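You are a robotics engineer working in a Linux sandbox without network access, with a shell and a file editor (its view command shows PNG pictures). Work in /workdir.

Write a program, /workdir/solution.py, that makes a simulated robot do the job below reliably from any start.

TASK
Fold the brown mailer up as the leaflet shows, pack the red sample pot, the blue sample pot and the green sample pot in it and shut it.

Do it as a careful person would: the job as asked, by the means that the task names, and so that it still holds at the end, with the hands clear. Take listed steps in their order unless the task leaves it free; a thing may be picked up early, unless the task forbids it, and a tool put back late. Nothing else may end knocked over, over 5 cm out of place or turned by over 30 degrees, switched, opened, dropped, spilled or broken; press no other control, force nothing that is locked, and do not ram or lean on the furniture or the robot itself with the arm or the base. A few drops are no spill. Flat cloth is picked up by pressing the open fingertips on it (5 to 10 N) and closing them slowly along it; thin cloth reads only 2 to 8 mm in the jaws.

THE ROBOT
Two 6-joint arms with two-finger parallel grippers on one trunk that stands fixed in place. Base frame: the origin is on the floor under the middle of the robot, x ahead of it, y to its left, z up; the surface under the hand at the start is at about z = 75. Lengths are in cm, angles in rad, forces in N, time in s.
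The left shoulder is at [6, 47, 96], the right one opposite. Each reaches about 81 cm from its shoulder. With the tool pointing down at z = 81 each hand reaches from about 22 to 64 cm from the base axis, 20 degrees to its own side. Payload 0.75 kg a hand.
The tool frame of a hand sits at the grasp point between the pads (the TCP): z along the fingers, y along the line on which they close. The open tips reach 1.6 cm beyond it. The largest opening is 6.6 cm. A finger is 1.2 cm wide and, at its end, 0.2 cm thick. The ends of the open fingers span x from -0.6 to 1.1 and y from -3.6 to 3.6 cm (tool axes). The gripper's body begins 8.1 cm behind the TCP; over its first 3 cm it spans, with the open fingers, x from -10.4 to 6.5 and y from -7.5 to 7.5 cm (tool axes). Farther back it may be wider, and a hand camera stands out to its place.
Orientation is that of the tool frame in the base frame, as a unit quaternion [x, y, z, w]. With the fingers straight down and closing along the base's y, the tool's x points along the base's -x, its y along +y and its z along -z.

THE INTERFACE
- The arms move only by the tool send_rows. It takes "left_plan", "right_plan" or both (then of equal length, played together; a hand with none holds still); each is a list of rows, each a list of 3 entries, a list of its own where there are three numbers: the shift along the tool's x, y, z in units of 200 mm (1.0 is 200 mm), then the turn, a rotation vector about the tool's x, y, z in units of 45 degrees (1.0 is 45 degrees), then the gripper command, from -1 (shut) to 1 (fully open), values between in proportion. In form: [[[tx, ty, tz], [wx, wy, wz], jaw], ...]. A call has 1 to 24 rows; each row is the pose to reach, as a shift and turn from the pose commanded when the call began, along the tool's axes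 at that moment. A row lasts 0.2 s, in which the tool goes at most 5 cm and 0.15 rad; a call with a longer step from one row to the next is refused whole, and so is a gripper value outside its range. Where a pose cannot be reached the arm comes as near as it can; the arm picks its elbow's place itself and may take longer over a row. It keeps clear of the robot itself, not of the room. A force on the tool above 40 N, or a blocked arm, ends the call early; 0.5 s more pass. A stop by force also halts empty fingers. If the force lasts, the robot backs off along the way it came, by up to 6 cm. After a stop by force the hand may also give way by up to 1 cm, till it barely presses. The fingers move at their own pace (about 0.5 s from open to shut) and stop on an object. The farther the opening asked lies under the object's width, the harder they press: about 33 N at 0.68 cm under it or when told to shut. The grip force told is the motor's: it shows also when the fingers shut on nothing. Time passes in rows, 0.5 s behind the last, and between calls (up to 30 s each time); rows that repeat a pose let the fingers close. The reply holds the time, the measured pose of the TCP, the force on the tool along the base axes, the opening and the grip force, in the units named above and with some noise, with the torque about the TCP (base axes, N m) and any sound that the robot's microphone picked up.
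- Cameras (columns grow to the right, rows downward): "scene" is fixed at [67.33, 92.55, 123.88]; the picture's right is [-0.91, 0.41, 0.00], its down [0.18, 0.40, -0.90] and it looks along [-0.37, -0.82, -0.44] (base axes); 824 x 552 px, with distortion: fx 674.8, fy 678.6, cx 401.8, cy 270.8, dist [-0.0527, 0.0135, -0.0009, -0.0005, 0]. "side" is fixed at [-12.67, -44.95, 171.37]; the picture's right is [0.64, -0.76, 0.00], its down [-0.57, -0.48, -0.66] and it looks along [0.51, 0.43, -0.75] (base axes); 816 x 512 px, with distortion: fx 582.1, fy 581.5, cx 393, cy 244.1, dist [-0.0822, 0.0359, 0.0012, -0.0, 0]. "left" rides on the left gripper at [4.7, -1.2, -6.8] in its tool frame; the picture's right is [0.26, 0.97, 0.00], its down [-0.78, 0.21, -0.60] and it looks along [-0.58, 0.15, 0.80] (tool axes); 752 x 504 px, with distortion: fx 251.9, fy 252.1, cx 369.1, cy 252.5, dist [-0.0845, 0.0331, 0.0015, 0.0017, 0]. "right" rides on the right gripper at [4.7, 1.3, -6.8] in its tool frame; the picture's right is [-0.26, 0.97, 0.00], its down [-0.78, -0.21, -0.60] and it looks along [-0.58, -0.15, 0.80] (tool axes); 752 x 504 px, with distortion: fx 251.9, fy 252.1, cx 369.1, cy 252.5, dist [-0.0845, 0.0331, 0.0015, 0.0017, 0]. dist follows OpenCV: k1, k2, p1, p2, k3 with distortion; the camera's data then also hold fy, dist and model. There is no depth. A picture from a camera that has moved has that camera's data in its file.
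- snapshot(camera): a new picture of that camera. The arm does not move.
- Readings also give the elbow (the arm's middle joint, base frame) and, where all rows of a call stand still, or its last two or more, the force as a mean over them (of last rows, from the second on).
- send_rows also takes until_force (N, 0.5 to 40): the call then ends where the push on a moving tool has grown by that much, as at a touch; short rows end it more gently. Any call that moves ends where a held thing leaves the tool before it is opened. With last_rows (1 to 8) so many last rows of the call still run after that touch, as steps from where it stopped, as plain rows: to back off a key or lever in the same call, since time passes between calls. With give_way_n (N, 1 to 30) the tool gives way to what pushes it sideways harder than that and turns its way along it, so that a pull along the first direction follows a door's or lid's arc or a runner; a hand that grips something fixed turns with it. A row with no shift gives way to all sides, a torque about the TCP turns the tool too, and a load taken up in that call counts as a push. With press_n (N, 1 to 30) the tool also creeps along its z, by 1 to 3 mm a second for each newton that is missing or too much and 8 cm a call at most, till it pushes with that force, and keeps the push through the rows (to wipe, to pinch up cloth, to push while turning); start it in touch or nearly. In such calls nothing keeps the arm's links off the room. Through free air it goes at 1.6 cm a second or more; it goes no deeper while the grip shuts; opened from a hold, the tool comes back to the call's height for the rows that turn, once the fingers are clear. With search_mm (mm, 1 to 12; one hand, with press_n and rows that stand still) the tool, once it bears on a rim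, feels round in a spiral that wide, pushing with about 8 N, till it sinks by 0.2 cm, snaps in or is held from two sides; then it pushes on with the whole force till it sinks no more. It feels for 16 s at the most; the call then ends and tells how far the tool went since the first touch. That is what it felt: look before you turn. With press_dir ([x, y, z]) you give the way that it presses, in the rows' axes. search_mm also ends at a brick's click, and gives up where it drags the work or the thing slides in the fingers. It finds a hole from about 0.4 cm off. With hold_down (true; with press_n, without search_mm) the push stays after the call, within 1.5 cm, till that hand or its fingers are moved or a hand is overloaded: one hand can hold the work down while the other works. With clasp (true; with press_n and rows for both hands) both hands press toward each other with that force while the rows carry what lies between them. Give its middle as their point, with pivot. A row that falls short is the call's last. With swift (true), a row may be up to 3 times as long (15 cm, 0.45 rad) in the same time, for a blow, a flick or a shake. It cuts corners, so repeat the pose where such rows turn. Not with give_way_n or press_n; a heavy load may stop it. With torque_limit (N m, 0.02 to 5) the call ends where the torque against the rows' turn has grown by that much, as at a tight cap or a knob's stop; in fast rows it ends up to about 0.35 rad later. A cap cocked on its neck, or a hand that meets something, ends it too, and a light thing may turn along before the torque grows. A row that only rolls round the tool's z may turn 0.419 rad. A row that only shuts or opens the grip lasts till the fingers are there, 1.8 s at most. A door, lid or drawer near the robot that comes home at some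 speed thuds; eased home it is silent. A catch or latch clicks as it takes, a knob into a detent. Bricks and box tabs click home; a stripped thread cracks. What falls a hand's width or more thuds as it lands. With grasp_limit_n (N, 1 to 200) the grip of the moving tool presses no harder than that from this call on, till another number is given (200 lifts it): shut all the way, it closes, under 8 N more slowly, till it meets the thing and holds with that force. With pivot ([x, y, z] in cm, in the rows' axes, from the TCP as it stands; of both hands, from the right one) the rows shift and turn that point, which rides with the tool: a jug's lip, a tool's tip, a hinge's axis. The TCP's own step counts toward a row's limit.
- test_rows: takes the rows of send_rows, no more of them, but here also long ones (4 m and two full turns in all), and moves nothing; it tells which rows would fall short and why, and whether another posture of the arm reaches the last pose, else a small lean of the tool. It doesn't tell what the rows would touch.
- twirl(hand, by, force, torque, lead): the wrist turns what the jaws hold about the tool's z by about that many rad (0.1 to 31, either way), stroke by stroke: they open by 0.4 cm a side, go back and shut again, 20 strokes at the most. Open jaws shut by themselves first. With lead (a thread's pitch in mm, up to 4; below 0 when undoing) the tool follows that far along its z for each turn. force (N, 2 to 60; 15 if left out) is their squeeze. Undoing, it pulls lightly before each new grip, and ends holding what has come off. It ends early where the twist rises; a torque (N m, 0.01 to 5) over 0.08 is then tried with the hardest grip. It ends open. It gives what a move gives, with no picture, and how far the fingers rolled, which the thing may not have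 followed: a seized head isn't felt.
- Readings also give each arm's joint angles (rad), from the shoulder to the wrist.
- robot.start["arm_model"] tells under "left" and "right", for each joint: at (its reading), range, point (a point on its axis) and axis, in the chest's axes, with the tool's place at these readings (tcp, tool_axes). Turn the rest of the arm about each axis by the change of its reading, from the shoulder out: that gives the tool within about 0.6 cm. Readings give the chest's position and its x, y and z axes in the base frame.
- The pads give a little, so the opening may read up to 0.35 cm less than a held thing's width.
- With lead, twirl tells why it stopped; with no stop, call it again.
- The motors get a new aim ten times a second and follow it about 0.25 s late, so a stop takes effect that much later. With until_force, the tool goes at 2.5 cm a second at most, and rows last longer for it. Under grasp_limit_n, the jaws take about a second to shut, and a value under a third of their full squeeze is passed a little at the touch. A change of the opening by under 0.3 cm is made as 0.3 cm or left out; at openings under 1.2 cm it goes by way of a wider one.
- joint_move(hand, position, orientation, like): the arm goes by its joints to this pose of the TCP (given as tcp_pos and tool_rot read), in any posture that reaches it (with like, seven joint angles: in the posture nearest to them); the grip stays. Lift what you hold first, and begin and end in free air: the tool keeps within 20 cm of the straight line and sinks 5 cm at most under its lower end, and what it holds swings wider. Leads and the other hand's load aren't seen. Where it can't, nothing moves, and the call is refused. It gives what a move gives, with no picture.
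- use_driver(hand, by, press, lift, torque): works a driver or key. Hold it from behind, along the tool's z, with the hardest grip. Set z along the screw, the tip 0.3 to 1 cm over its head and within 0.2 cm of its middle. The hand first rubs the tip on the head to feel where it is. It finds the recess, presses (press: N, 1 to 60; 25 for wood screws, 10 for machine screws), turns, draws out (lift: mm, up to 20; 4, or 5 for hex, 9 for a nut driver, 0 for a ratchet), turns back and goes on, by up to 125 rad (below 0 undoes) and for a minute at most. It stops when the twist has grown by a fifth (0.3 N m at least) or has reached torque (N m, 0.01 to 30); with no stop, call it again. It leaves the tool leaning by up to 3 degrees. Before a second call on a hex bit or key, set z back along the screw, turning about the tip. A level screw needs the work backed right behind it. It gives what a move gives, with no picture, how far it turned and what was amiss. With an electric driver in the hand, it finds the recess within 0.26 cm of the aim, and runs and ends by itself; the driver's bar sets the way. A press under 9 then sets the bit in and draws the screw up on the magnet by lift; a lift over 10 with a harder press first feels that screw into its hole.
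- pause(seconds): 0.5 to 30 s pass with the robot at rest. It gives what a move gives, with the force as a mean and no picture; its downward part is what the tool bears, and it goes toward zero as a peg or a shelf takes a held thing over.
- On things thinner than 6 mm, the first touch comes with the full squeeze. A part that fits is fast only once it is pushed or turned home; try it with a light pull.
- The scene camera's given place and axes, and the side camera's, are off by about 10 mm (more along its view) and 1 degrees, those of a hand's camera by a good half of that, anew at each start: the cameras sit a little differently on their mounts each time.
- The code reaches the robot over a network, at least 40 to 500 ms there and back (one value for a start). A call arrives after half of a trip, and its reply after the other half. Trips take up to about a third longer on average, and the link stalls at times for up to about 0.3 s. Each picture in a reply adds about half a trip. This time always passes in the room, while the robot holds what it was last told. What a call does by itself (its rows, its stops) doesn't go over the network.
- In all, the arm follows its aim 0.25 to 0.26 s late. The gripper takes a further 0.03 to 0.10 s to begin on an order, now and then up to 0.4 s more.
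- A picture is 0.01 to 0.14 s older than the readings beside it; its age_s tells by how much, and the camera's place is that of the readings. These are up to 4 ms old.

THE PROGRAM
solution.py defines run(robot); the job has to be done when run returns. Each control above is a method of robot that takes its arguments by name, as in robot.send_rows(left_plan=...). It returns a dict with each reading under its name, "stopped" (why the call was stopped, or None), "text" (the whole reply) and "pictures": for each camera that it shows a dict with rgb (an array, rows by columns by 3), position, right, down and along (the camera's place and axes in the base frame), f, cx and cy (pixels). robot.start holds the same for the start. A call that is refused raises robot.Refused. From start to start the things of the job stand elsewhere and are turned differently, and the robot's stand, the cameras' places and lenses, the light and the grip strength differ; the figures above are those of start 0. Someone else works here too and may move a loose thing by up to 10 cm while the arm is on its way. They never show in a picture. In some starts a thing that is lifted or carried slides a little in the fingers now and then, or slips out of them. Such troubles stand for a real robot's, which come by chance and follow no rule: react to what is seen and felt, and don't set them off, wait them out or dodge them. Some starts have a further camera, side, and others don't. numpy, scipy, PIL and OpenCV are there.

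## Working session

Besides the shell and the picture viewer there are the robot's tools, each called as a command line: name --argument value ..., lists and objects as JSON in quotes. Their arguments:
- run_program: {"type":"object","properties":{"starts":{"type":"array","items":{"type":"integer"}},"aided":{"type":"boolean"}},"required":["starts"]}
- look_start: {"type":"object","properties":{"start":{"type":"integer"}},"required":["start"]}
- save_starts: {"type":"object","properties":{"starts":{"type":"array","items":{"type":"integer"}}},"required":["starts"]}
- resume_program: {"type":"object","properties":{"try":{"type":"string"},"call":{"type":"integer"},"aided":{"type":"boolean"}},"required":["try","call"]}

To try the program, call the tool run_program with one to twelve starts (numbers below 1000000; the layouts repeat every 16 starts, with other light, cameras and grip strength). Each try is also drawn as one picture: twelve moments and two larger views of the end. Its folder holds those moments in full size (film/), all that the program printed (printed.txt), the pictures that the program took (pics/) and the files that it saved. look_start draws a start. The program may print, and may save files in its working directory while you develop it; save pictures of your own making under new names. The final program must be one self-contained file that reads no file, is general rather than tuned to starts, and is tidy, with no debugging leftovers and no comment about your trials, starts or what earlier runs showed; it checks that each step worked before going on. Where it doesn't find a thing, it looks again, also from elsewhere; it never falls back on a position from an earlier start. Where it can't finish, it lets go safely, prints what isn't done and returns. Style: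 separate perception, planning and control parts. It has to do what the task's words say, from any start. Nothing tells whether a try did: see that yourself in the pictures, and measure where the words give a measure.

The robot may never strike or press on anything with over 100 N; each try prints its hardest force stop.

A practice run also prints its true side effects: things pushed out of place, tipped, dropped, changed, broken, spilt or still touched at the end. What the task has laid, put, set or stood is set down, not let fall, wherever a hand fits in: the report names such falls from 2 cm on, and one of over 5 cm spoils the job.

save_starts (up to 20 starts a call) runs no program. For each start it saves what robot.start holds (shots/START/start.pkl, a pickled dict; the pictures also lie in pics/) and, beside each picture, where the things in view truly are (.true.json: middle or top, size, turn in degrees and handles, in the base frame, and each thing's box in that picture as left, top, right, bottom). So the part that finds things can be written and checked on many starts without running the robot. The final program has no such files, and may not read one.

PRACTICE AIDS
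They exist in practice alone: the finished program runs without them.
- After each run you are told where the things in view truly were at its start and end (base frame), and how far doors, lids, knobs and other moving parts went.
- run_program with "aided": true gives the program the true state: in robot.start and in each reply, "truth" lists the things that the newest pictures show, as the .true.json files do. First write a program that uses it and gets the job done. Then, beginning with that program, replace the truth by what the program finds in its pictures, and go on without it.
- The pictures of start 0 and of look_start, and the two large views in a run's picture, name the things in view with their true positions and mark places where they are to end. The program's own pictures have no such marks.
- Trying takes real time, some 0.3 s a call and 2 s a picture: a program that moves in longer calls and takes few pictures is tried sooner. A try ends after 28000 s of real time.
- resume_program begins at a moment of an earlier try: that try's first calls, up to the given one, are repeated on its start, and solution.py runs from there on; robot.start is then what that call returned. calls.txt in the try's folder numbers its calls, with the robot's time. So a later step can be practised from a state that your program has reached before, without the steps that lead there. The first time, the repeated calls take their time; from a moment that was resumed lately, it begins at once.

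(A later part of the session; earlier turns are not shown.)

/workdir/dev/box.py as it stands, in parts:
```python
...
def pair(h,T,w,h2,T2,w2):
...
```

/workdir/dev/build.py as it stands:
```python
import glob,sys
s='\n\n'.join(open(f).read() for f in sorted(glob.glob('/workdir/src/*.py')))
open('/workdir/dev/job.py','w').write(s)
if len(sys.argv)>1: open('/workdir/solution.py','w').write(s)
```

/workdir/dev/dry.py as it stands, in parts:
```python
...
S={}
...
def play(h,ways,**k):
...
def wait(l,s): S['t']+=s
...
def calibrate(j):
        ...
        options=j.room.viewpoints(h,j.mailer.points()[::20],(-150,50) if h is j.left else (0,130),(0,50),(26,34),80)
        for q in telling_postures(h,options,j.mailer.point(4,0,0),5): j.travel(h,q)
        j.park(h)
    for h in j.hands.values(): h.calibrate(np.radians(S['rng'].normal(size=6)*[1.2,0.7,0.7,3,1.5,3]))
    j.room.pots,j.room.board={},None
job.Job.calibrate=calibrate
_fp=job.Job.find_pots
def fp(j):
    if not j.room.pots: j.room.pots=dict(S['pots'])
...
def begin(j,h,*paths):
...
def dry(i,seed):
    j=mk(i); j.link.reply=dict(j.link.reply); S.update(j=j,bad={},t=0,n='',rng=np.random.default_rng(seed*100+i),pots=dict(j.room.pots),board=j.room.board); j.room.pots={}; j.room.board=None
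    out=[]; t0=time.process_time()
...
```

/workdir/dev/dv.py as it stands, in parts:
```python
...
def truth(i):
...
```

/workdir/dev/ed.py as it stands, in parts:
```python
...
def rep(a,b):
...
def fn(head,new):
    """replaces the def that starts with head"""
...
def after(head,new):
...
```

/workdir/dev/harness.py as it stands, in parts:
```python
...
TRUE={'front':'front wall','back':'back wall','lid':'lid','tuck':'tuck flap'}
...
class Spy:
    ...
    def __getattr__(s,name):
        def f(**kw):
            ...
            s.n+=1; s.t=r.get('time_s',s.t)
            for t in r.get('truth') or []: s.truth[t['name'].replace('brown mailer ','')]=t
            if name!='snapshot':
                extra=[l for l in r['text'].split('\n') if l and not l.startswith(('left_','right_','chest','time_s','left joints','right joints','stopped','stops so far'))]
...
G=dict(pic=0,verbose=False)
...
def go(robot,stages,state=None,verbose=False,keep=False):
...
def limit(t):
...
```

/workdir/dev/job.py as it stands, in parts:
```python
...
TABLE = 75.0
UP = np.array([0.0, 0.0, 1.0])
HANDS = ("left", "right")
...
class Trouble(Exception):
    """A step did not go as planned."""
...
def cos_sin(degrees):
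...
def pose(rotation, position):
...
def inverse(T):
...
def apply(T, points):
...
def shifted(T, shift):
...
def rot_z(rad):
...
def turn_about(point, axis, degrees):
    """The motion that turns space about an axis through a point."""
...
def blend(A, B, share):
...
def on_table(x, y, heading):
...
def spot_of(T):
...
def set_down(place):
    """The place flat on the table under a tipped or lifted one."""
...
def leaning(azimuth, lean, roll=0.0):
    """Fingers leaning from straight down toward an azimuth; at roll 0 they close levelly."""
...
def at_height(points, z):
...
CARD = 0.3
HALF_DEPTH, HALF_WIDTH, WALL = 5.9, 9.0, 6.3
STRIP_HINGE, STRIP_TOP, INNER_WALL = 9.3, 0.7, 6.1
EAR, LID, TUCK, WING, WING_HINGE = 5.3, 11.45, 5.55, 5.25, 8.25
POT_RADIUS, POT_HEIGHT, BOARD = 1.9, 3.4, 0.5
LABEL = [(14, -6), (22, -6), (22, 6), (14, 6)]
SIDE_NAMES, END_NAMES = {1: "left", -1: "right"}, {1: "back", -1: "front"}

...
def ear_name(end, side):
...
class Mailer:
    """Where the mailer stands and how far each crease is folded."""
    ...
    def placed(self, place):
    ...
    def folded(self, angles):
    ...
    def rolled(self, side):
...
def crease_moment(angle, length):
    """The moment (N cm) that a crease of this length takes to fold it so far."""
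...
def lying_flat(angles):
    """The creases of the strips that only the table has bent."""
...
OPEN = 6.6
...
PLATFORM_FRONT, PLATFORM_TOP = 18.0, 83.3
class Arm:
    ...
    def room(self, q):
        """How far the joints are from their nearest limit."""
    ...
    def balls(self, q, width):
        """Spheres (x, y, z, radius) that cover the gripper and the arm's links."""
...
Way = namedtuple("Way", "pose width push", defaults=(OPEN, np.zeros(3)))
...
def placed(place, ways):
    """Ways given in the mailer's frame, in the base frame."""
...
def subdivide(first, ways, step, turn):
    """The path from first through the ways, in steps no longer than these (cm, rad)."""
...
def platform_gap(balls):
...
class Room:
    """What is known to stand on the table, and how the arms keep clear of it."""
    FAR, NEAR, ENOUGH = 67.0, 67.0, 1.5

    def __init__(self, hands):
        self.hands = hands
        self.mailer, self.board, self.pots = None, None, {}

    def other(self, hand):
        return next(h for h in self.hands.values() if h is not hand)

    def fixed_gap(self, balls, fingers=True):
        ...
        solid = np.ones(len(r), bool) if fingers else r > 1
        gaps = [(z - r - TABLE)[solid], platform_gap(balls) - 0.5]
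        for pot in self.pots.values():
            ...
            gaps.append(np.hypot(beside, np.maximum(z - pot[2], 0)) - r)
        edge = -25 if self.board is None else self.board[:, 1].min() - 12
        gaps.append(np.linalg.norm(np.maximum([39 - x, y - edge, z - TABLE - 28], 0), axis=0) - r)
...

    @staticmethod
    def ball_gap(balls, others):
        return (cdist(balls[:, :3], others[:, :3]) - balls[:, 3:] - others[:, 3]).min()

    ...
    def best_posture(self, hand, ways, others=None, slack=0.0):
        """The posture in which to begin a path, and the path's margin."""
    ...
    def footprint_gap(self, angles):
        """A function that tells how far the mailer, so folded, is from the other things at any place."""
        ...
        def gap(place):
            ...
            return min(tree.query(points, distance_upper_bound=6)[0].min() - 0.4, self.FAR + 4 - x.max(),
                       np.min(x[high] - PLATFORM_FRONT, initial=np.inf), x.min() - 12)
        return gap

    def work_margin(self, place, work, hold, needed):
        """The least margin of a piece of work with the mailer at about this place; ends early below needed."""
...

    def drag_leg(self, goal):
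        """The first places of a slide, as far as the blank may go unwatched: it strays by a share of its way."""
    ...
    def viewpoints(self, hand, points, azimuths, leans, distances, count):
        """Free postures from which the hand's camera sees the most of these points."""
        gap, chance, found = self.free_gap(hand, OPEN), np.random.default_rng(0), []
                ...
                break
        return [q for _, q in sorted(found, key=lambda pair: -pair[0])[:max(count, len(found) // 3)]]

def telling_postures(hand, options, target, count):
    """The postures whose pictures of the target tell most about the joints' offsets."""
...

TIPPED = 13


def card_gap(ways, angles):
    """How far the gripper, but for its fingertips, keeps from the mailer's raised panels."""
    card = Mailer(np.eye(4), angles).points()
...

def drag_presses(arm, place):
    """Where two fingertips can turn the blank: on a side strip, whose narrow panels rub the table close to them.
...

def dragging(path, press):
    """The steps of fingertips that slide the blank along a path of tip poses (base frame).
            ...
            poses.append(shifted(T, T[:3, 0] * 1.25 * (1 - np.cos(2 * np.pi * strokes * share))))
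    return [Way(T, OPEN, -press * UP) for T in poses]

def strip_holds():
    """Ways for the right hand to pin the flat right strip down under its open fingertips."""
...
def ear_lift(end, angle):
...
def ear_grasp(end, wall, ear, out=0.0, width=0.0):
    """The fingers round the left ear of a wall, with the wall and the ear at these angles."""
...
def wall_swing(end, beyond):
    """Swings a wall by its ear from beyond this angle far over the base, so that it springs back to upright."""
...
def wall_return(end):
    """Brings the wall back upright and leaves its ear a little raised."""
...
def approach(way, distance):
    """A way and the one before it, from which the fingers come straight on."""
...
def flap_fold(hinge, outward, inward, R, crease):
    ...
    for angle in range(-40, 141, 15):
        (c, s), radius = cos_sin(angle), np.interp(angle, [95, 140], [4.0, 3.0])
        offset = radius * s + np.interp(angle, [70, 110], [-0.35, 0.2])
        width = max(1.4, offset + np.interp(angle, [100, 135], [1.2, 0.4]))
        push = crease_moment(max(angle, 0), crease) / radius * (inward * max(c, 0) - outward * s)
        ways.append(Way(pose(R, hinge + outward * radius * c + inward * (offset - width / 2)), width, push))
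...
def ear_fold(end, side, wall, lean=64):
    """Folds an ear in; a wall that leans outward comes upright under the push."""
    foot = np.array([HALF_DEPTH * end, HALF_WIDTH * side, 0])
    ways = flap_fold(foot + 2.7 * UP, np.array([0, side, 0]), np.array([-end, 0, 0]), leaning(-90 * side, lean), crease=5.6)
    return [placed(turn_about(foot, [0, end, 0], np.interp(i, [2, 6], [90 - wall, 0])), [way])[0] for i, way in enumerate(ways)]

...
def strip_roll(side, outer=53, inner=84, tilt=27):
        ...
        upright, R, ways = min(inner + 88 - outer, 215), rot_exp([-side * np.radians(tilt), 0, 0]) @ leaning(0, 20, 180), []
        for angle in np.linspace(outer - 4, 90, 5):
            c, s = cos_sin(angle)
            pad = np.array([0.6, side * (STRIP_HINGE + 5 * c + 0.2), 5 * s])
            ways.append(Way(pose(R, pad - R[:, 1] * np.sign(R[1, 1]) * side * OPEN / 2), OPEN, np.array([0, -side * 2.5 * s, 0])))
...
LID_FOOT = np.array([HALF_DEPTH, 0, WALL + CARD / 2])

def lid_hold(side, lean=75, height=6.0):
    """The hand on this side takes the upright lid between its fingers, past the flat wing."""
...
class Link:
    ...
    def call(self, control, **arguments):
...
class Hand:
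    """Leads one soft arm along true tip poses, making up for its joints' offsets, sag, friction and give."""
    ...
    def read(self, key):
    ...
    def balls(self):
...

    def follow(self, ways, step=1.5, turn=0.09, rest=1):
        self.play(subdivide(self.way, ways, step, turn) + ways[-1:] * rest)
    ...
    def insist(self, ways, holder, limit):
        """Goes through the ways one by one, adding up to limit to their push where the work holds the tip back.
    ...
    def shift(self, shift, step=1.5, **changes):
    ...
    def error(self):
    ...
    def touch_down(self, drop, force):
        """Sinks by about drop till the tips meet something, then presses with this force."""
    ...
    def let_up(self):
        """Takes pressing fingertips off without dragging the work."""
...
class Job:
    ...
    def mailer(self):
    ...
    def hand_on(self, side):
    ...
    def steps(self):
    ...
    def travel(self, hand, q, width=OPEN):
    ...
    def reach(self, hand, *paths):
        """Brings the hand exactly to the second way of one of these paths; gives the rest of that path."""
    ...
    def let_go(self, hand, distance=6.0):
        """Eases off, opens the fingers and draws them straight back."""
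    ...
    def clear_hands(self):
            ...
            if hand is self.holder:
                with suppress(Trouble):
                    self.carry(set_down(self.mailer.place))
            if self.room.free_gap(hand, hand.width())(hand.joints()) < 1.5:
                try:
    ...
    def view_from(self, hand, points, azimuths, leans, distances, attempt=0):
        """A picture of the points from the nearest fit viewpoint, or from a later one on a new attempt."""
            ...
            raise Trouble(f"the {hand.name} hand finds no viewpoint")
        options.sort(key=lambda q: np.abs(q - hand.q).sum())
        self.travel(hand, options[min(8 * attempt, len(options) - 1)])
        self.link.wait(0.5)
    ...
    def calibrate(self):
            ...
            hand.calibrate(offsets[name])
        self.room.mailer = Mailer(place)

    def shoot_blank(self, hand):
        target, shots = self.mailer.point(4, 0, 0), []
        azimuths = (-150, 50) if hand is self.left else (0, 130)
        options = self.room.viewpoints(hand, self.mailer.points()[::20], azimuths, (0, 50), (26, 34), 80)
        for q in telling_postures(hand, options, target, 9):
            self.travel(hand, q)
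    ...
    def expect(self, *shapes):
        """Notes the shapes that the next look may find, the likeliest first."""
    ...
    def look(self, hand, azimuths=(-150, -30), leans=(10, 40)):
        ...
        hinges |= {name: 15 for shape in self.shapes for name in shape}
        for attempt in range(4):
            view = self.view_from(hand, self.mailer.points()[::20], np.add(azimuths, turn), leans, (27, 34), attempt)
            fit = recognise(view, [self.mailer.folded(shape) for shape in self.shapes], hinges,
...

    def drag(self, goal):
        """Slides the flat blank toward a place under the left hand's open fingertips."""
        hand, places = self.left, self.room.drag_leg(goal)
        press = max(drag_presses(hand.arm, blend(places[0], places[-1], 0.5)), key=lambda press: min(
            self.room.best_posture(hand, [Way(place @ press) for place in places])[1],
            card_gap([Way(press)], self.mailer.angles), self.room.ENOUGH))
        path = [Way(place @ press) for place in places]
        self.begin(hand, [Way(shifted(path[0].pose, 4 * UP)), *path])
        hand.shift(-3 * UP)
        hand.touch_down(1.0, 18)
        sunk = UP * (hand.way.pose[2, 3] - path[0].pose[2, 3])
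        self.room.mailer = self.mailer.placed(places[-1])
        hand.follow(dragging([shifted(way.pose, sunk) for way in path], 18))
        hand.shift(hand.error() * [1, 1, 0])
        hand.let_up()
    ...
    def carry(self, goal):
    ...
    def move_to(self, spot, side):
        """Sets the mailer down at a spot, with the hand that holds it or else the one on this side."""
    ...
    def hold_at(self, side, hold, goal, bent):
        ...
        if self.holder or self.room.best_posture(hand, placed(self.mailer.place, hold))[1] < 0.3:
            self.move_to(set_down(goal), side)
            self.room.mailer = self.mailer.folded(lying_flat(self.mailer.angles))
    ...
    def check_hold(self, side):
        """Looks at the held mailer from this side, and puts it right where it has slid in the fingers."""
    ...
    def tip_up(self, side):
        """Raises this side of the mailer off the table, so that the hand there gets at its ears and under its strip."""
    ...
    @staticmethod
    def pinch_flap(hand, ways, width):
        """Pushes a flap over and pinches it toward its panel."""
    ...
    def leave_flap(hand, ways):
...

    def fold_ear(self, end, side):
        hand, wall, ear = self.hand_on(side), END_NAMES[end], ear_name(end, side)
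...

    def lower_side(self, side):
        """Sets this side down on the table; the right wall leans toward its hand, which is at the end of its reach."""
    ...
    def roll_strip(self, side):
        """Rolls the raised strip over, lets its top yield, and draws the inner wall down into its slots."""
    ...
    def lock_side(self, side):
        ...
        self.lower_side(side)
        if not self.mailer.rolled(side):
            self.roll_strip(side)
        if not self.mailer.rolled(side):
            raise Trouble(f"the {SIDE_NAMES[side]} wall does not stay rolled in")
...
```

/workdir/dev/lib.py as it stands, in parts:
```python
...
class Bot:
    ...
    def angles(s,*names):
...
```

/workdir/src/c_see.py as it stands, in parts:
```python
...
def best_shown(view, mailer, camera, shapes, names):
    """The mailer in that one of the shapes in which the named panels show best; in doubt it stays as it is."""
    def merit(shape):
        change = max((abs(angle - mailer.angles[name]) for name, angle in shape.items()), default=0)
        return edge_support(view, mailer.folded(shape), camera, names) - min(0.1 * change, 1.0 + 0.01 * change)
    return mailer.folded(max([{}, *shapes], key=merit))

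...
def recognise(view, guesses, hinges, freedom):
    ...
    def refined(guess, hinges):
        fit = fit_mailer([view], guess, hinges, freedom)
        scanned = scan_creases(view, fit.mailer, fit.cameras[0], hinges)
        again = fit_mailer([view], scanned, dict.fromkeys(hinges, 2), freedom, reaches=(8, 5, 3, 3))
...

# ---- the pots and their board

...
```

```bash
cd /workdir && cat runs/072_start3/solution.py | head -30; cat > tmp/e1.py <<'E'
import sys; sys.path.insert(0,'/workdir/dev')
from ed import *
# --- cooler
open('/workdir/src/c_see.py','a').write('''

def find_cooler(view):
    """The frame of a water cooler near by, midway between its red and blue taps with x into it; or None."""
    rgb, grid = top_view(view, (55, 48), TAPS_HEIGHT, 25, 0.25)
    taps = []
    for colour in ("red", "blue"):
        tint = cv2.GaussianBlur(np.float32(colourfulness(rgb, colour) > 0.15), (0, 0), 6)
        if tint.max() < 0.25:
            return None
        taps.append(grid.reshape(-1, 3)[tint.argmax()])
    across = taps[0] - taps[1]
    return pose(rot_z(np.arctan2(-across[0], across[1])), np.mean(taps, 0)) if 8 < np.linalg.norm(across) < 12 else None
''')
rep("# ---- the pots and their board","# ---- the pots, their board and the water cooler")
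rep("POT_RADIUS, POT_HEIGHT, BOARD = 1.9, 3.4, 0.5\n","POT_RADIUS, POT_HEIGHT, BOARD = 1.9, 3.4, 0.5\nTAPS_HEIGHT = TABLE + 20\n")
rep("        self.mailer, self.board, self.pots = None, None, {}\n","        self.mailer, self.board, self.pots = None, None, {}\n")
rep('''    FAR, NEAR, ENOUGH = 67.0, 67.0, 1.5
''','''    FAR, NEAR, ENOUGH = 67.0, 67.0, 1.5
    cooler = None
''')
after("    def other(self, hand):",'''
    def cooler_gaps(self, points):
        if self.cooler is None:
            return np.full(len(points), np.inf)
        x, y, z = apply(inverse(self.cooler), points).T
        return np.linalg.norm(np.maximum([2 - x, np.abs(y) - 8, z - 22], 0), axis=0) - 5
''')
rep("gaps = [(z - r - TABLE)[solid], platform_gap(balls) - 0.5]","gaps = [(z - r - TABLE)[solid], platform_gap(balls) - 0.5, self.cooler_gaps(balls[:, :3]) - r]")
rep("edge = -25 if self.board is None else self.board[:, 1].min() - 12","edge = -25 if self.board is None else self.board[:, 1].mean() - 22")
rep("np.min(x[high] - PLATFORM_FRONT, initial=np.inf), x.min() - 12)","np.min(x[high] - PLATFORM_FRONT, initial=np.inf), x.min() - 12, self.cooler_gaps(points).min())")
rep('''        self.room.mailer = Mailer(place)
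''','''        self.room.mailer = Mailer(place)
        corner = at_height(66 * np.transpose(cos_sin(np.arange(30, 61, 3))), TAPS_HEIGHT)
        self.room.cooler = find_cooler(self.view_from(self.left, corner, (-15, 35), (50, 70), (28, 34)))
''')
# --- viewpoints
rep('''        """Free postures from which the hand's camera sees the most of these points."""''','''        """Free postures from which the hand's camera sees the most of these points, each with the share that it sees."""''')
rep("return [q for _, q in sorted(found, key=lambda pair: -pair[0])[:max(count, len(found) // 3)]]","return sorted(found, key=lambda pair: -pair[0])[:count]")
rep('''        options.sort(key=lambda q: np.abs(q - hand.q).sum())
        self.travel(hand, options[min(8 * attempt, len(options) - 1)])''','''        options.sort(key=lambda option: np.abs(option[1] - hand.q).sum() - 15 * option[0])
        self.travel(hand, options[min(8 * attempt, len(options) - 1)][1])''')
rep("for q in telling_postures(hand, options, target, 9):","for q in telling_postures(hand, [q for _, q in options], target, 9):")
rep('''        for attempt in range(4):
            view = self.view_from(hand, self.mailer.points()[::20], np.add(azimuths, turn), leans, (27, 34), attempt)''','''        telling = [self.mailer.points([name])[::5] for name in self.shapes[0]]
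        points = np.vstack([self.mailer.points()[::20], *telling])
        for attempt in range(4):
            view = self.view_from(hand, points, np.add(azimuths, turn), leans, (27, 34), attempt)''')
rep('''scanned = scan_creases(view, fit.mailer, fit.cameras[0], hinges)''','''unsure = [name for name, doubt in hinges.items() if doubt > 10 or name not in END_NAMES.values()]
        scanned = scan_creases(view, fit.mailer, fit.cameras[0], unsure)''')
rep('''    """The mailer in that one of the shapes in which the named panels show best; in doubt it stays as it is."""
''','''    """The mailer in that one of the shapes in which the named panels show best; in doubt it stays as it is."""
    if sample(view.valid, view.project(mailer.points(names), camera)).mean() < 0.6:
        return mailer

''')
# --- drag
fn("def drag_presses(",'''
def drag_presses(arm, place, spots):
    """Two fingertips on these spots (u, v, lean), across the arm, so that its softest joint lets both bear alike."""
    shoulder = apply(inverse(place), arm.shoulder)
    return [pose(leaning(np.degrees(np.arctan2(v - shoulder[1], u - shoulder[0])), lean), [u, v, CARD]) for u, v, lean in spots]
''')
rep('''TIPPED = 13
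''','''TIPPED = 13
# Fingertips turn the blank best on a side strip, whose narrow panels rub the table close to them.
TURNING_SPOTS = [(u, v, lean) for u, lean in ((0, 0), (-1.8, 0), (1.8, 0), (1.8, -14)) for v in (-15.9, 15.9)]
SLIDING_SPOTS = [(9, 0, 0), (18, 0, 0), (0, 0, 0)]
''')
rep("def dragging(path, press):","def dragging(path):")
rep("    return [Way(T, OPEN, -press * UP) for T in poses]","    return [Way(T) for T in poses]")
fn("    def drag(self, goal):",'''
    def drag(self, goal):
        """Slides the flat blank toward a place under the left hand's open fingertips."""
        hand, places = self.left, self.room.drag_leg(goal)
        path = self.room.drag_path(hand, places)
        self.begin(hand, [Way(shifted(path[0], 4 * UP)), *map(Way, path)])
        hand.shift(-3 * UP)
        hand.touch_down(1.0, 2)
        sunk = UP * (hand.way.pose[2, 3] - path[0][2, 3])
        self.room.mailer = self.mailer.placed(places[-1])
        hand.rub([hand.way] * 4 + dragging([shifted(T, sunk) for T in path]), 6)
        hand.rub(subdivide(hand.way, [Way(shifted(hand.way.pose, hand.error() * [1, 1, 0]))], 0.5, 1), 6)
        hand.let_up()
''')
after("    def drag_leg(self, goal):",'''
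    def drag_path(self, hand, places):
        """The tip poses that drag the blank through these places, from the spot on it that leaves most room."""
        middle, options = blend(places[0], places[-1], 0.5), []
        for spots, best in ((TURNING_SPOTS, self.ENOUGH), (SLIDING_SPOTS, 0.2)):
            for press in drag_presses(hand.arm, middle, spots):
                path = [place @ press for place in places]
                margin = self.best_posture(hand, [Way(T) for T in (shifted(path[0], 4 * UP), *path)])[1]
                options.append((min(margin, card_gap([Way(press)], self.mailer.angles), best), path))
        return max(options, key=lambda option: option[0])[1]
''')
after("    def follow(self, ways",'''
    def rub(self, ways, force):
        """Goes through the ways while the robot keeps the fingertips pressed down with this force."""
        self.play(ways, press_n=force, press_dir=(self.way.pose[:3, :3].T @ -UP).tolist())
''')
# --- resting place
after("    def work_margin(",'''
    def resting_place(self, near):
        """The nearest place at which the mailer can stand flat on the table, clear of the other things."""
        gap = self.footprint_gap(self.mailer.angles | lying_flat(self.mailer.angles))
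        shifts = sorted(((dx, dy, 0) for dx in range(-6, 7) for dy in range(-4, 13)), key=np.linalg.norm)
        return next((place for shift in shifts if gap(place := on_table(*spot_of(near) + shift)) > 0.8), set_down(near))
''')
rep('''                with suppress(Trouble):
                    self.carry(set_down(self.mailer.place))''','''                with suppress(Trouble):
                    self.carry(self.room.resting_place(self.mailer.place))''')
rep('''            self.carry(set_down(self.mailer.place))
            self.let_go(hand)''','''            self.carry(self.room.resting_place(self.mailer.place))
            self.let_go(hand)''')
rep("self.move_to(set_down(goal), side)","self.move_to(self.room.resting_place(goal), side)")
# --- flaps
rep("np.interp(angle, [95, 140], [4.0, 3.0])","np.interp(angle, [95, 140], [3.5, 3.0])")
rep("push = crease_moment(max(angle, 0), crease) / radius","push = 0.6 * crease_moment(max(angle, 0), crease) / radius")
rep('''"""Folds an ear in; a wall that leans outward comes upright under the push."""''','''"""Folds an ear in, and at the end brings its wall upright from this angle."""''')
rep("np.interp(i, [2, 6], [90 - wall, 0])","np.interp(i, [9, 13], [90 - wall, 0])")
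fn("    def pinch_flap(",'''
    def pinch_flap(self, hand, ways, width):
        """Pushes a flap over and pinches it toward its panel."""
        hand.insist([*ways, *[Way(ways[-1].pose, width)] * 2], self.room.other(hand), 4)
''')
rep('''    @staticmethod
    def pinch_flap(''','''    def pinch_flap(''')
fn("    def fold_ear(",'''
    def push_ear(self, end, side):
        """The back wall is kept leaning out a little, so that its ear does not rub on the base."""
        hand, wall, ear = self.hand_on(side), END_NAMES[end], ear_name(end, side)
        angle = min(self.mailer.angles[wall], 84 if end > 0 else 90)
        ways = self.reach(hand, *(placed(self.mailer.place, ear_fold(end, side, angle, lean)) for lean in (64, 60, 56)))
        self.room.mailer = self.mailer.folded({wall: 88})
        self.expect({ear: 92}, {ear: 60}, {ear: 25})
        self.pinch_flap(hand, ways, 1.2)
        self.link.wait(8)
        self.leave_flap(hand, ways)
        self.check_hold(side)

    def fold_ear(self, end, side):
        ear = ear_name(end, side)
        for _ in range(3):
            if self.mailer.angles[ear] < 80:
                self.tip_up(side)
                self.push_ear(end, side)
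        if self.mailer.angles[ear] < 70:
            raise Trouble(f"the {ear} does not stay folded")
''')
after("def lid_hold(",'''
def wall_righting(back):
    """The open right hand forks the flat wing and swings the back wall from this angle to just past upright."""
    fork = approach(Way(pose(leaning(75, 75), LID_FOOT + [0, -10, 8.5]), 3.0), 5.5)
    stations = [placed(turn_about(np.array([HALF_DEPTH, 0, 0]), [0, 1, 0], 90 - angle), fork)
                for angle in (*np.linspace(back, 101, 4), 92)]
    return [stations[0][0], *(way for _, way in stations), stations[-1][0]]
''')
after("    def lower_side(",'''
    def right_back_wall(self):
        """A back wall that leans outward lifts its ear into the way of the side wall."""
        ways = self.reach(self.right, placed(self.mailer.place, wall_righting(self.mailer.angles["back"])))
        self.right.follow(ways, step=0.6)
        self.room.mailer = self.mailer.folded({"back": 88})
''')
rep('''        if not self.mailer.rolled(side):
            self.roll_strip(side)
''','''        for _ in range(2):
            if not self.mailer.rolled(side):
                if side < 0 and self.mailer.angles["back"] < 84:
                    self.right_back_wall()
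                self.roll_strip(side)
''')
rep("for angle in np.linspace(outer - 4, 90, 5):","for angle in np.linspace(outer - 2, 90, 5):")
rep("pad = np.array([0.6, side * (STRIP_HINGE + 5 * c + 0.2), 5 * s])","pad = np.array([0.6, side * (STRIP_HINGE + 5.4 * c + 0.2), 5.4 * s])")
E
python3 tmp/e1.py && python3 dev/build.py && sed -i 's/^job.Job.view=.*/job.Job.view=lambda j,h: None/' dev/dry.py && python3 - <<'E'
import re
s=open('/workdir/dev/dry.py').read()
s=s.replace("telling_postures(h,options,","telling_postures(h,[q for _,q in options],")
s=s.replace("    j.room.pots,j.room.board={},None\n","    j.room.pots,j.room.board={},None\n    j.room.cooler=S['cooler']\n    j.view_from(j.left,at_height(66 * np.transpose(cos_sin(np.arange(30, 61, 3))), TAPS_HEIGHT),(-15, 35), (50, 70), (28, 34))\n")
s=s.replace("S.update(j=j,","S.update(j=j,cooler=pose(rot_z(np.pi/4),[46.15,52.95,95]) if i==4 else None,")
open('/workdir/dev/dry.py','w').write(s)
E
cat dev/dryall.sh; bash dev/dryall.sh 1
```

```text
import sys; sys.path.insert(0,'/workdir/dev')
from harness import *
def tiltback(j,goal=57):
    h=j.right; M=j.mailer.place; b=j.mailer.angles['back']
    hold=approach(Way(pose(leaning(75,75),LID_FOOT+[0,-10,8.5]),3.0),5.5); ax=lambda a: turn_about(np.array([HALF_DEPTH,0,0.15]),[0,1,0],90-a)
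    j.reach(h,placed(M@ax(b),hold))
    h.follow([Way(M@ax(a)@hold[-1].pose,3.0) for a in np.linspace(b,goal,4)],step=0.5); h.follow([Way(M@ax(goal+12)@hold[-1].pose,3.0)],step=0.5); h.draw_back(5.5); cheat(j)
def abort(j):
    side=-1; h=j.right
    ways=j.reach(h,placed(j.mailer.place,strip_roll(side,*j.mailer.strip(side))+strip_pinch(side)))
    h.insist(ways[:-2],j.holder,4); j.link.wait(8); h.follow([Way(h.tip(),6.6)],rest=3); h.draw_back(8); j.link.wait(1); cheat(j)
def run(robot):
    go(robot,[cheat,tiltback,abort,tail(-1)],state='/workdir/runs/054_start3/s274.pkl',keep=True)
export OMP_NUM_THREADS=1 OPENBLAS_NUM_THREADS=1; cd /workdir
(timeout 570 python3 dev/dry.py $1 0 1 2 3 4 5 6 7 > tmp/d0.txt 2>&1 &  timeout 570 python3 dev/dry.py $1 8 9 10 11 12 13 14 15 > tmp/d1.txt 2>&1; wait); cat tmp/d0.txt tmp/d1.txt | cut -c1-260
0 t=1205 cpu=43 ddt 
1 t=1270 cpu=22 dddt 
2 t=1155 cpu=25 dt 
3 t=1175 cpu=18 dt 
4 t=96 cpu=16   
  s2 no room to work on the mailer raise_wall at [30. 18. 65.] 
  s2 no room to work on the mailer raise_wall at [30. 19. 66.] 
  s2 no room to work on the mailer raise_wall at [30. 19. 66.] 
  GAVE UP
5 t=1176 cpu=22 dt 
6 t=1157 cpu=16 dt 
7 t=1253 cpu=22 ddddt 
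8 t=1196 cpu=29 ddddt 
9 t=1220 cpu=20 ddt 
10 t=1183 cpu=15 ddt 
11 t=1241 cpu=23 dt 
12 t=1198 cpu=21 t 
13 t=1245 cpu=23 dt 
14 t=1214 cpu=20 dt 
15 t=1224 cpu=26 ddt 
```

```bash
cd /workdir && python3 - <<'E'
s=open('dev/harness.py').read()
s=s.replace("            for t in r.get('truth') or []: s.truth[t['name'].replace('brown mailer ','')]=t\n","            for t in r.get('truth') or []: s.truth[t['name'].replace('brown mailer ','')]=t; t['n']=s.n\n            if 'press_n' in kw and G.get('presstext',0)<2: G['presstext']=G.get('presstext',0)+1; print('  PRESS',r['text'][:600].replace('\\n',' | '))\n")
s+='''
def fixing(j):
    """gross errors of a look are told and put right"""
    rec=job.recognise
    def recognise(view,guesses,hinges,freedom):
        f=rec(view,guesses,hinges,freedom); s=G['spy']; A=f.mailer.angles
        T={k:s.truth[v]['now'] for k,v in TRUE.items() if v in s.truth and 'now' in s.truth[v] and s.truth[v]['n']==s.n}
        bad={k:(round(A[k]),v) for k,v in T.items() if k in hinges and abs(A[k]-v)>(9 if k in('front','back') else 18) and not k.endswith(('top','inner'))}
        for w in HANDS:
            if w+' top' in hinges and w+' top' in T and w+' inner' in T and abs(A[w+' top']+A[w+' inner']-T[w+' top']-T[w+' inner'])>22:
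                bad|={k:(round(A[k]),T[k]) for k in (w+' top',w+' inner')}
        if bad and f.match>0.95: print('  WRONG',bad); f=f._replace(mailer=f.mailer.folded({k:v for k,(_,v) in bad.items()}))
        return f
    job.recognise=recognise
def watching(j):
    """a picture at every other station of the back ears and the rolls"""
    fo=job.Hand.follow
    def follow(h,*a,**k):
        fo(h,*a,**k); f=sys._getframe(1)
        if f.f_code.co_name=='insist':
            G['st']=G.get('st',0)+1; up=f.f_back; top=up.f_back
            if G['st']%2 and (up.f_code.co_name=='roll_strip' or top.f_code.co_name=='push_ear' and top.f_locals['end']>0 and h.name=='right'): h.link.call('snapshot',camera='side' if 0 else h.name)
    job.Hand.follow=follow
'''
open('dev/harness.py','w').write(s)
E
cat > solution.py <<'E'
import sys; sys.path.insert(0,'/workdir/dev')
from harness import *
def run(robot):
    go(robot,[limit(1500),fixing,watching]+steps(0,14,3),keep=True)
E
cat > tmp/l4.py <<'E'
import sys; sys.path.insert(0,'/workdir/tmp')
from p1 import *
import job
j=mk(4); R=j.room; R.cooler=pose(rot_z(np.pi/4),[46.15,52.95,95])
gap=R.footprint_gap(j.mailer.angles)
end=1
for ear in (50,62):
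  paths=[[ear_grasp(end,0,ear,out=4.5,width=3),ear_grasp(end,0,ear),*wall_swing(end,0),*wall_return(end)],[ear_lift(end,a) for a in (0,45,95)]]
  res=[]
  for x in range(25,48,2):
    for y in np.arange(8,32,2):
      for h in range(-42,43,7):
        P=on_table(x,y,h); g=gap(P)
        if g<0.6: continue
        m=R.best_posture(j.left,placed(P,paths[0]),None,1.5)[1]
        if m<-1.5: continue
        m2=R.best_posture(j.left,placed(P,paths[1]),None,1.5)[1]
        hm=max(R.best_posture(j.right,placed(P,hold),None,1.5)[1] for hold in strip_holds())
        res.append((round(min(g,m,m2,hm),1),x,y,h,round(g,1),round(m,1),round(m2,1),round(hm,1)))
  print(ear,*sorted(res,reverse=True)[:12],sep='\n',flush=True)
E
(OMP_NUM_THREADS=1 nohup python3 tmp/l4.py > tmp/l4.txt 2>&1 &)
```

```text
(no output)
```

run_program --starts '[48,49,50,51,53,54,55,56,58,59,61,62]' --aided true

```text
start 48: the program ran to its end; ended at 518 s after 245 calls; force stops 0; side effects: mailer front is still touched; mailer right back ear is still touched; picture: runs/073_start48/film.png
truly, at the start (base frame, cm): brown mailer middle [29.0, 29.5, 75.1], turned -120.0 degrees; red sample pot middle [24.1, -0.9, 77.2], turned -91.0 degrees; brown mailer inside top [29.3, 29.3, 75.3], turned -120.0 degrees; blue sample pot middle [31.6, -1.0, 77.2], turned -91.0 degrees; green sample pot middle [39.1, -1.2, 77.2], turned -91.0 degrees; sample board middle [31.6, -1.0, 75.2], turned -91.0 degrees; brown mailer right lid wing middle [39.3, 11.4, 75.1], turned to 0.0 degrees (shut 90.0, open 0.0); brown mailer right back ear middle [30.9, 15.0, 75.1], turned to 0.0 degrees (shut 90.0, open 0.0); brown mailer right inner wall middle [19.3, 12.7, 75.1], turned to 0.0 degrees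 (shut 90.0, open 0.0); old toothbrush middle [43.0, -21.0, 75.8], turned -86.0 degrees; brown mailer right wall top middle [21.0, 15.7, 75.1], turned to 0.0 degrees (shut 90.0, open 0.0); brown mailer lid middle [44.5, 20.6, 75.1], turned to -0.0 degrees (shut 90.0, open 0.0); brown mailer right outer wall middle [22.7, 18.7, 75.1], turned to -0.0 degrees (shut 90.0, open 0.0); brown mailer tuck flap middle [51.9, 16.4, 75.1], turned to -0.0 degrees (shut 90.0, open 0.0); brown mailer back wall middle [36.8, 25.0, 75.1], turned to -0.0 degrees (shut 90.0, open 0.0); brown mailer left outer wall middle [35.2, 40.4, 75.1], turned to -0.0 degrees (shut 90.0, open 0.0)
truly, at the end (base frame, cm): brown mailer middle [37.7, 20.5, 78.3], turned -97.0 degrees; red sample pot middle [24.1, -0.9, 77.2], turned -91.0 degrees; brown mailer inside top [38.1, 20.5, 78.5], turned -97.0 degrees; blue sample pot middle [31.6, -1.0, 77.2], turned -91.0 degrees; green sample pot middle [39.1, -1.2, 77.2], turned -91.0 degrees; brown mailer front wall middle [31.9, 22.0, 81.6], turned to 87.7 degrees (shut 90.0, open 0.0); brown mailer right back ear middle [43.0, 9.0, 83.4], turned to -5.1 degrees (shut 90.0, open 0.0); brown mailer right outer wall middle [36.1, 8.4, 81.0], turned to 0.3 degrees (shut 90.0, open 0.0); brown mailer left front ear middle [33.7, 33.2, 79.1], turned to 5.6 degrees (shut 90.0, open 0.0); brown mailer right wall top middle [35.7, 5.0, 81.7], turned to -0.3 degrees (shut 90.0, open 0.0); brown mailer right lid wing middle [44.8, 11.7, 92.0], turned to 0.0 degrees (shut 90.0, open 0.0); brown mailer right inner wall middle [35.3, 1.7, 82.4], turned to 0.2 degrees (shut 90.0, open 0.0); brown mailer left outer wall middle [39.3, 32.7, 75.9], turned to 2.6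 degrees (shut 90.0, open 0.0); brown mailer back wall middle [44.2, 20.3, 81.2], turned to 81.1 degrees (shut 90.0, open 0.0); brown mailer right front ear middle [29.8, 10.8, 83.9], turned to -14.6 degrees (shut 90.0, open 0.0); brown mailer left back ear middle [45.4, 31.6, 78.7], turned to 5.7 degrees (shut 90.0, open 0.0)
truly, parts that move: brown mailer right lid wing turns from 90 (shut) to 0 (open) degrees: 0 at the start, 0 to 0 on the way, 0 at the end; brown mailer right back ear turns from 90 (shut) to 0 (open) degrees: 0 at the start, -33.7 to 0.1 on the way, -5.1 at the end; brown mailer right inner wall turns from 90 (shut) to 0 (open) degrees: 0 at the start, -0.2 to 3.6 on the way, 0.2 at the end; brown mailer right wall top turns from 90 (shut) to 0 (open) degrees: 0 at the start, -0.6 to 2.2 on the way, -0.3 at the end; brown mailer lid turns from 90 (shut) to 0 (open) degrees: -0 at the start, -0 to 1.1 on the way, 0.3 at the end; brown mailer right outer wall turns from 90 (shut) to 0 (open) degrees: -0 at the start, -7.8 to 0.7 on the way, 0.3 at the end; brown mailer tuck flap turns from 90 (shut) to 0 (open) degrees: -0 at the start, -0 to -0 on the way, -0 at the end; brown mailer back wall turns from 90 (shut) to 0 (open) degrees: -0 at the start, -0.1 to 91.6 on the way, 81.1 at the end

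start 49: the program ran to its end; ended at 671 s after 315 calls; force stops 0; side effects: mailer front is still touched; mailer right back ear is still touched; picture: runs/073_start49/film.png
truly, at the start (base frame, cm): brown mailer middle [33.2, 17.3, 75.1], turned -108.0 degrees; red sample pot middle [36.7, -25.7, 77.2], turned 13.0 degrees; brown mailer inside top [33.5, 17.2, 75.3], turned -108.0 degrees; blue sample pot middle [35.0, -18.4, 77.2], turned 13.0 degrees; green sample pot middle [33.2, -11.1, 77.2], turned 13.0 degrees; sample board middle [35.0, -18.4, 75.2], turned 13.0 degrees; old toothbrush middle [48.0, -31.0, 75.8], turned -86.0 degrees; spray bottle trigger middle [48.0, -45.8, 97.5], turned to -0.0 degrees (shut 0.0, open 20.0); brown mailer right inner wall middle [27.1, -1.1, 75.1], turned to 0.0 degrees (shut 90.0, open 0.0); brown mailer right outer wall middle [29.2, 5.4, 75.1], turned to -0.0 degrees (shut 90.0, open 0.0); brown mailer right wall top middle [28.1, 2.1, 75.1], turned to 0.0 degrees (shut 90.0, open 0.0); brown mailer right back ear middle [38.0, 3.4, 75.1], turned to 0.0 degrees (shut 90.0, open 0.0); brown mailer right front ear middle [21.0, 9.1, 75.1], turned to -0.0 degrees (shut 90.0, open 0.0); brown mailer right lid wing middle [46.9, 1.6, 75.1], turned to 0.0 degrees (shut 90.0, open 0.0); brown mailer front wall middle [24.6, 20.1, 75.1], turned to 0.0 degrees (shut 90.0, open 0.0); spray bottle middle [51.5, -47.0, 88.5], turned -20.0 degrees
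truly, at the end (base frame, cm): brown mailer middle [32.4, 15.9, 78.2], turned -90.0 degrees; red sample pot middle [36.7, -25.7, 77.2], turned 13.0 degrees; brown mailer inside top [32.8, 16.0, 78.4], turned -90.0 degrees; blue sample pot middle [35.0, -18.4, 77.2], turned 13.0 degrees; green sample pot middle [33.2, -11.1, 77.2], turned 13.0 degrees; brown mailer front wall middle [26.5, 16.6, 81.3], turned to 90.1 degrees (shut 90.0, open 0.0); brown mailer right back ear middle [39.3, 5.2, 83.5], turned to -8.9 degrees (shut 90.0, open 0.0); brown mailer right outer wall middle [32.4, 3.7, 80.8], turned to -0.1 degrees (shut 90.0, open 0.0); brown mailer right wall top middle [32.4, 0.3, 81.6], turned to -0.1 degrees (shut 90.0, open 0.0); brown mailer right lid wing middle [40.8, 8.1, 92.0], turned to -0.1 degrees (shut 90.0, open 0.0); brown mailer left front ear middle [26.8, 27.9, 78.7], turned to 5.4 degrees (shut 90.0, open 0.0); brown mailer right inner wall middle [32.4, -3.0, 82.3], turned to 0.3 degrees (shut 90.0, open 0.0); brown mailer back wall middle [38.9, 16.6, 81.2], turned to 77.9 degrees (shut 90.0, open 0.0); brown mailer right front ear middle [25.7, 5.3, 83.6], turned to -17.6 degrees (shut 90.0, open 0.0); brown mailer left outer wall middle [32.4, 28.2, 75.7], turned to 2.5 degrees (shut 90.0, open 0.0); brown mailer lid middle [40.8, 18.4, 89.7], turned to 0.0 degrees (shut 90.0, open 0.0)
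truly, parts that move: spray bottle trigger turns from 0 (shut) to 20 (open) degrees: -0 at the start, -0 to -0 on the way, -0 at the end; brown mailer right inner wall turns from 90 (shut) to 0 (open) degrees: 0 at the start, -0.2 to 5 on the way, 0.3 at the end; brown mailer right outer wall turns from 90 (shut) to 0 (open) degrees: -0 at the start, -10.9 to 0.6 on the way, -0.1 at the end; brown mailer right wall top turns from 90 (shut) to 0 (open) degrees: 0 at the start, -1 to 3 on the way, -0.1 at the end; brown mailer right back ear turns from 90 (shut) to 0 (open) degrees: 0 at the start, -35.2 to 0.1 on the way, -8.9 at the end; brown mailer right front ear turns from 90 (shut) to 0 (open) degrees: -0 at the start, -34.5 to 0.8 on the way, -17.6 at the end; brown mailer right lid wing turns from 90 (shut) to 0 (open) degrees: 0 at the start, -4.9 to 0.1 on the way, -0.1 at the end; brown mailer front wall turns from 90 (shut) to 0 (open) degrees: 0 at the start, 0 to 149.8 on the way, 90.1 at the end

start 50: the program ran to its end; ended at 491 s after 211 calls; force stops 0; side effects: mailer front is still touched; mailer right back ear is still touched; picture: runs/073_start50/film.png
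truly, at the start (base frame, cm): brown mailer middle [34.0, 26.7, 75.1], turned -91.0 degrees; red sample pot middle [35.1, -16.3, 77.2], turned -5.0 degrees; brown mailer inside top [34.4, 26.7, 75.3], turned -91.0 degrees; blue sample pot middle [35.7, -8.8, 77.2], turned -5.0 degrees; green sample pot middle [36.3, -1.3, 77.2], turned -5.0 degrees; brown mailer left back ear middle [43.1, 38.2, 75.1], turned to 0.0 degrees (shut 90.0, open 0.0); sample board middle [35.7, -8.8, 75.2], turned -5.0 degrees; brown mailer right inner wall middle [33.8, 7.3, 75.1], turned to 0.0 degrees (shut 90.0, open 0.0); brown mailer left outer wall middle [34.2, 39.2, 75.1], turned to -0.0 degrees (shut 90.0, open 0.0); brown mailer left wall top middle [34.2, 42.7, 75.1], turned to 0.0 degrees (shut 90.0, open 0.0); brown mailer left lid wing middle [52.1, 37.0, 75.1], turned to 0.0 degrees (shut 90.0, open 0.0); brown mailer back wall middle [43.1, 26.6, 75.1], turned to -0.0 degrees (shut 90.0, open 0.0); brown mailer right wall top middle [33.8, 10.7, 75.1], turned to 0.0 degrees (shut 90.0, open 0.0); brown mailer left inner wall middle [34.2, 46.1, 75.1], turned to 0.0 degrees (shut 90.0, open 0.0); brown mailer lid middle [51.9, 26.5, 75.1], turned to -0.0 degrees (shut 90.0, open 0.0); brown mailer right outer wall middle [33.8, 14.2, 75.1], turned to -0.0 degrees (shut 90.0, open 0.0)
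truly, at the end (base frame, cm): brown mailer middle [32.0, 17.8, 78.2], turned -89.0 degrees; red sample pot middle [35.1, -16.3, 77.2], turned -5.0 degrees; brown mailer inside top [32.4, 17.8, 78.3], turned -89.0 degrees; blue sample pot middle [35.7, -8.8, 77.2], turned -5.0 degrees; green sample pot middle [36.3, -1.3, 77.2], turned -5.0 degrees; brown mailer front wall middle [26.1, 18.3, 81.2], turned to 90.6 degrees (shut 90.0, open 0.0); brown mailer right back ear middle [39.0, 7.2, 83.4], turned to -8.1 degrees (shut 90.0, open 0.0); brown mailer right outer wall middle [32.2, 5.6, 80.7], turned to -0.0 degrees (shut 90.0, open 0.0); brown mailer right wall top middle [32.2, 2.2, 81.4], turned to -0.1 degrees (shut 90.0, open 0.0); brown mailer right lid wing middle [40.3, 10.1, 91.9], turned to 0.0 degrees (shut 90.0, open 0.0); brown mailer left front ear middle [26.1, 29.7, 78.8], turned to 5.4 degrees (shut 90.0, open 0.0); brown mailer right inner wall middle [32.3, -1.2, 82.2], turned to 0.4 degrees (shut 90.0, open 0.0); brown mailer back wall middle [38.5, 18.6, 81.2], turned to 79.1 degrees (shut 90.0, open 0.0); brown mailer right front ear middle [25.5, 7.1, 83.5], turned to -17.0 degrees (shut 90.0, open 0.0); brown mailer left outer wall middle [31.7, 30.1, 75.7], turned to 2.4 degrees (shut 90.0, open 0.0); brown mailer lid middle [40.2, 20.4, 89.7], turned to -0.3 degrees (shut 90.0, open 0.0)
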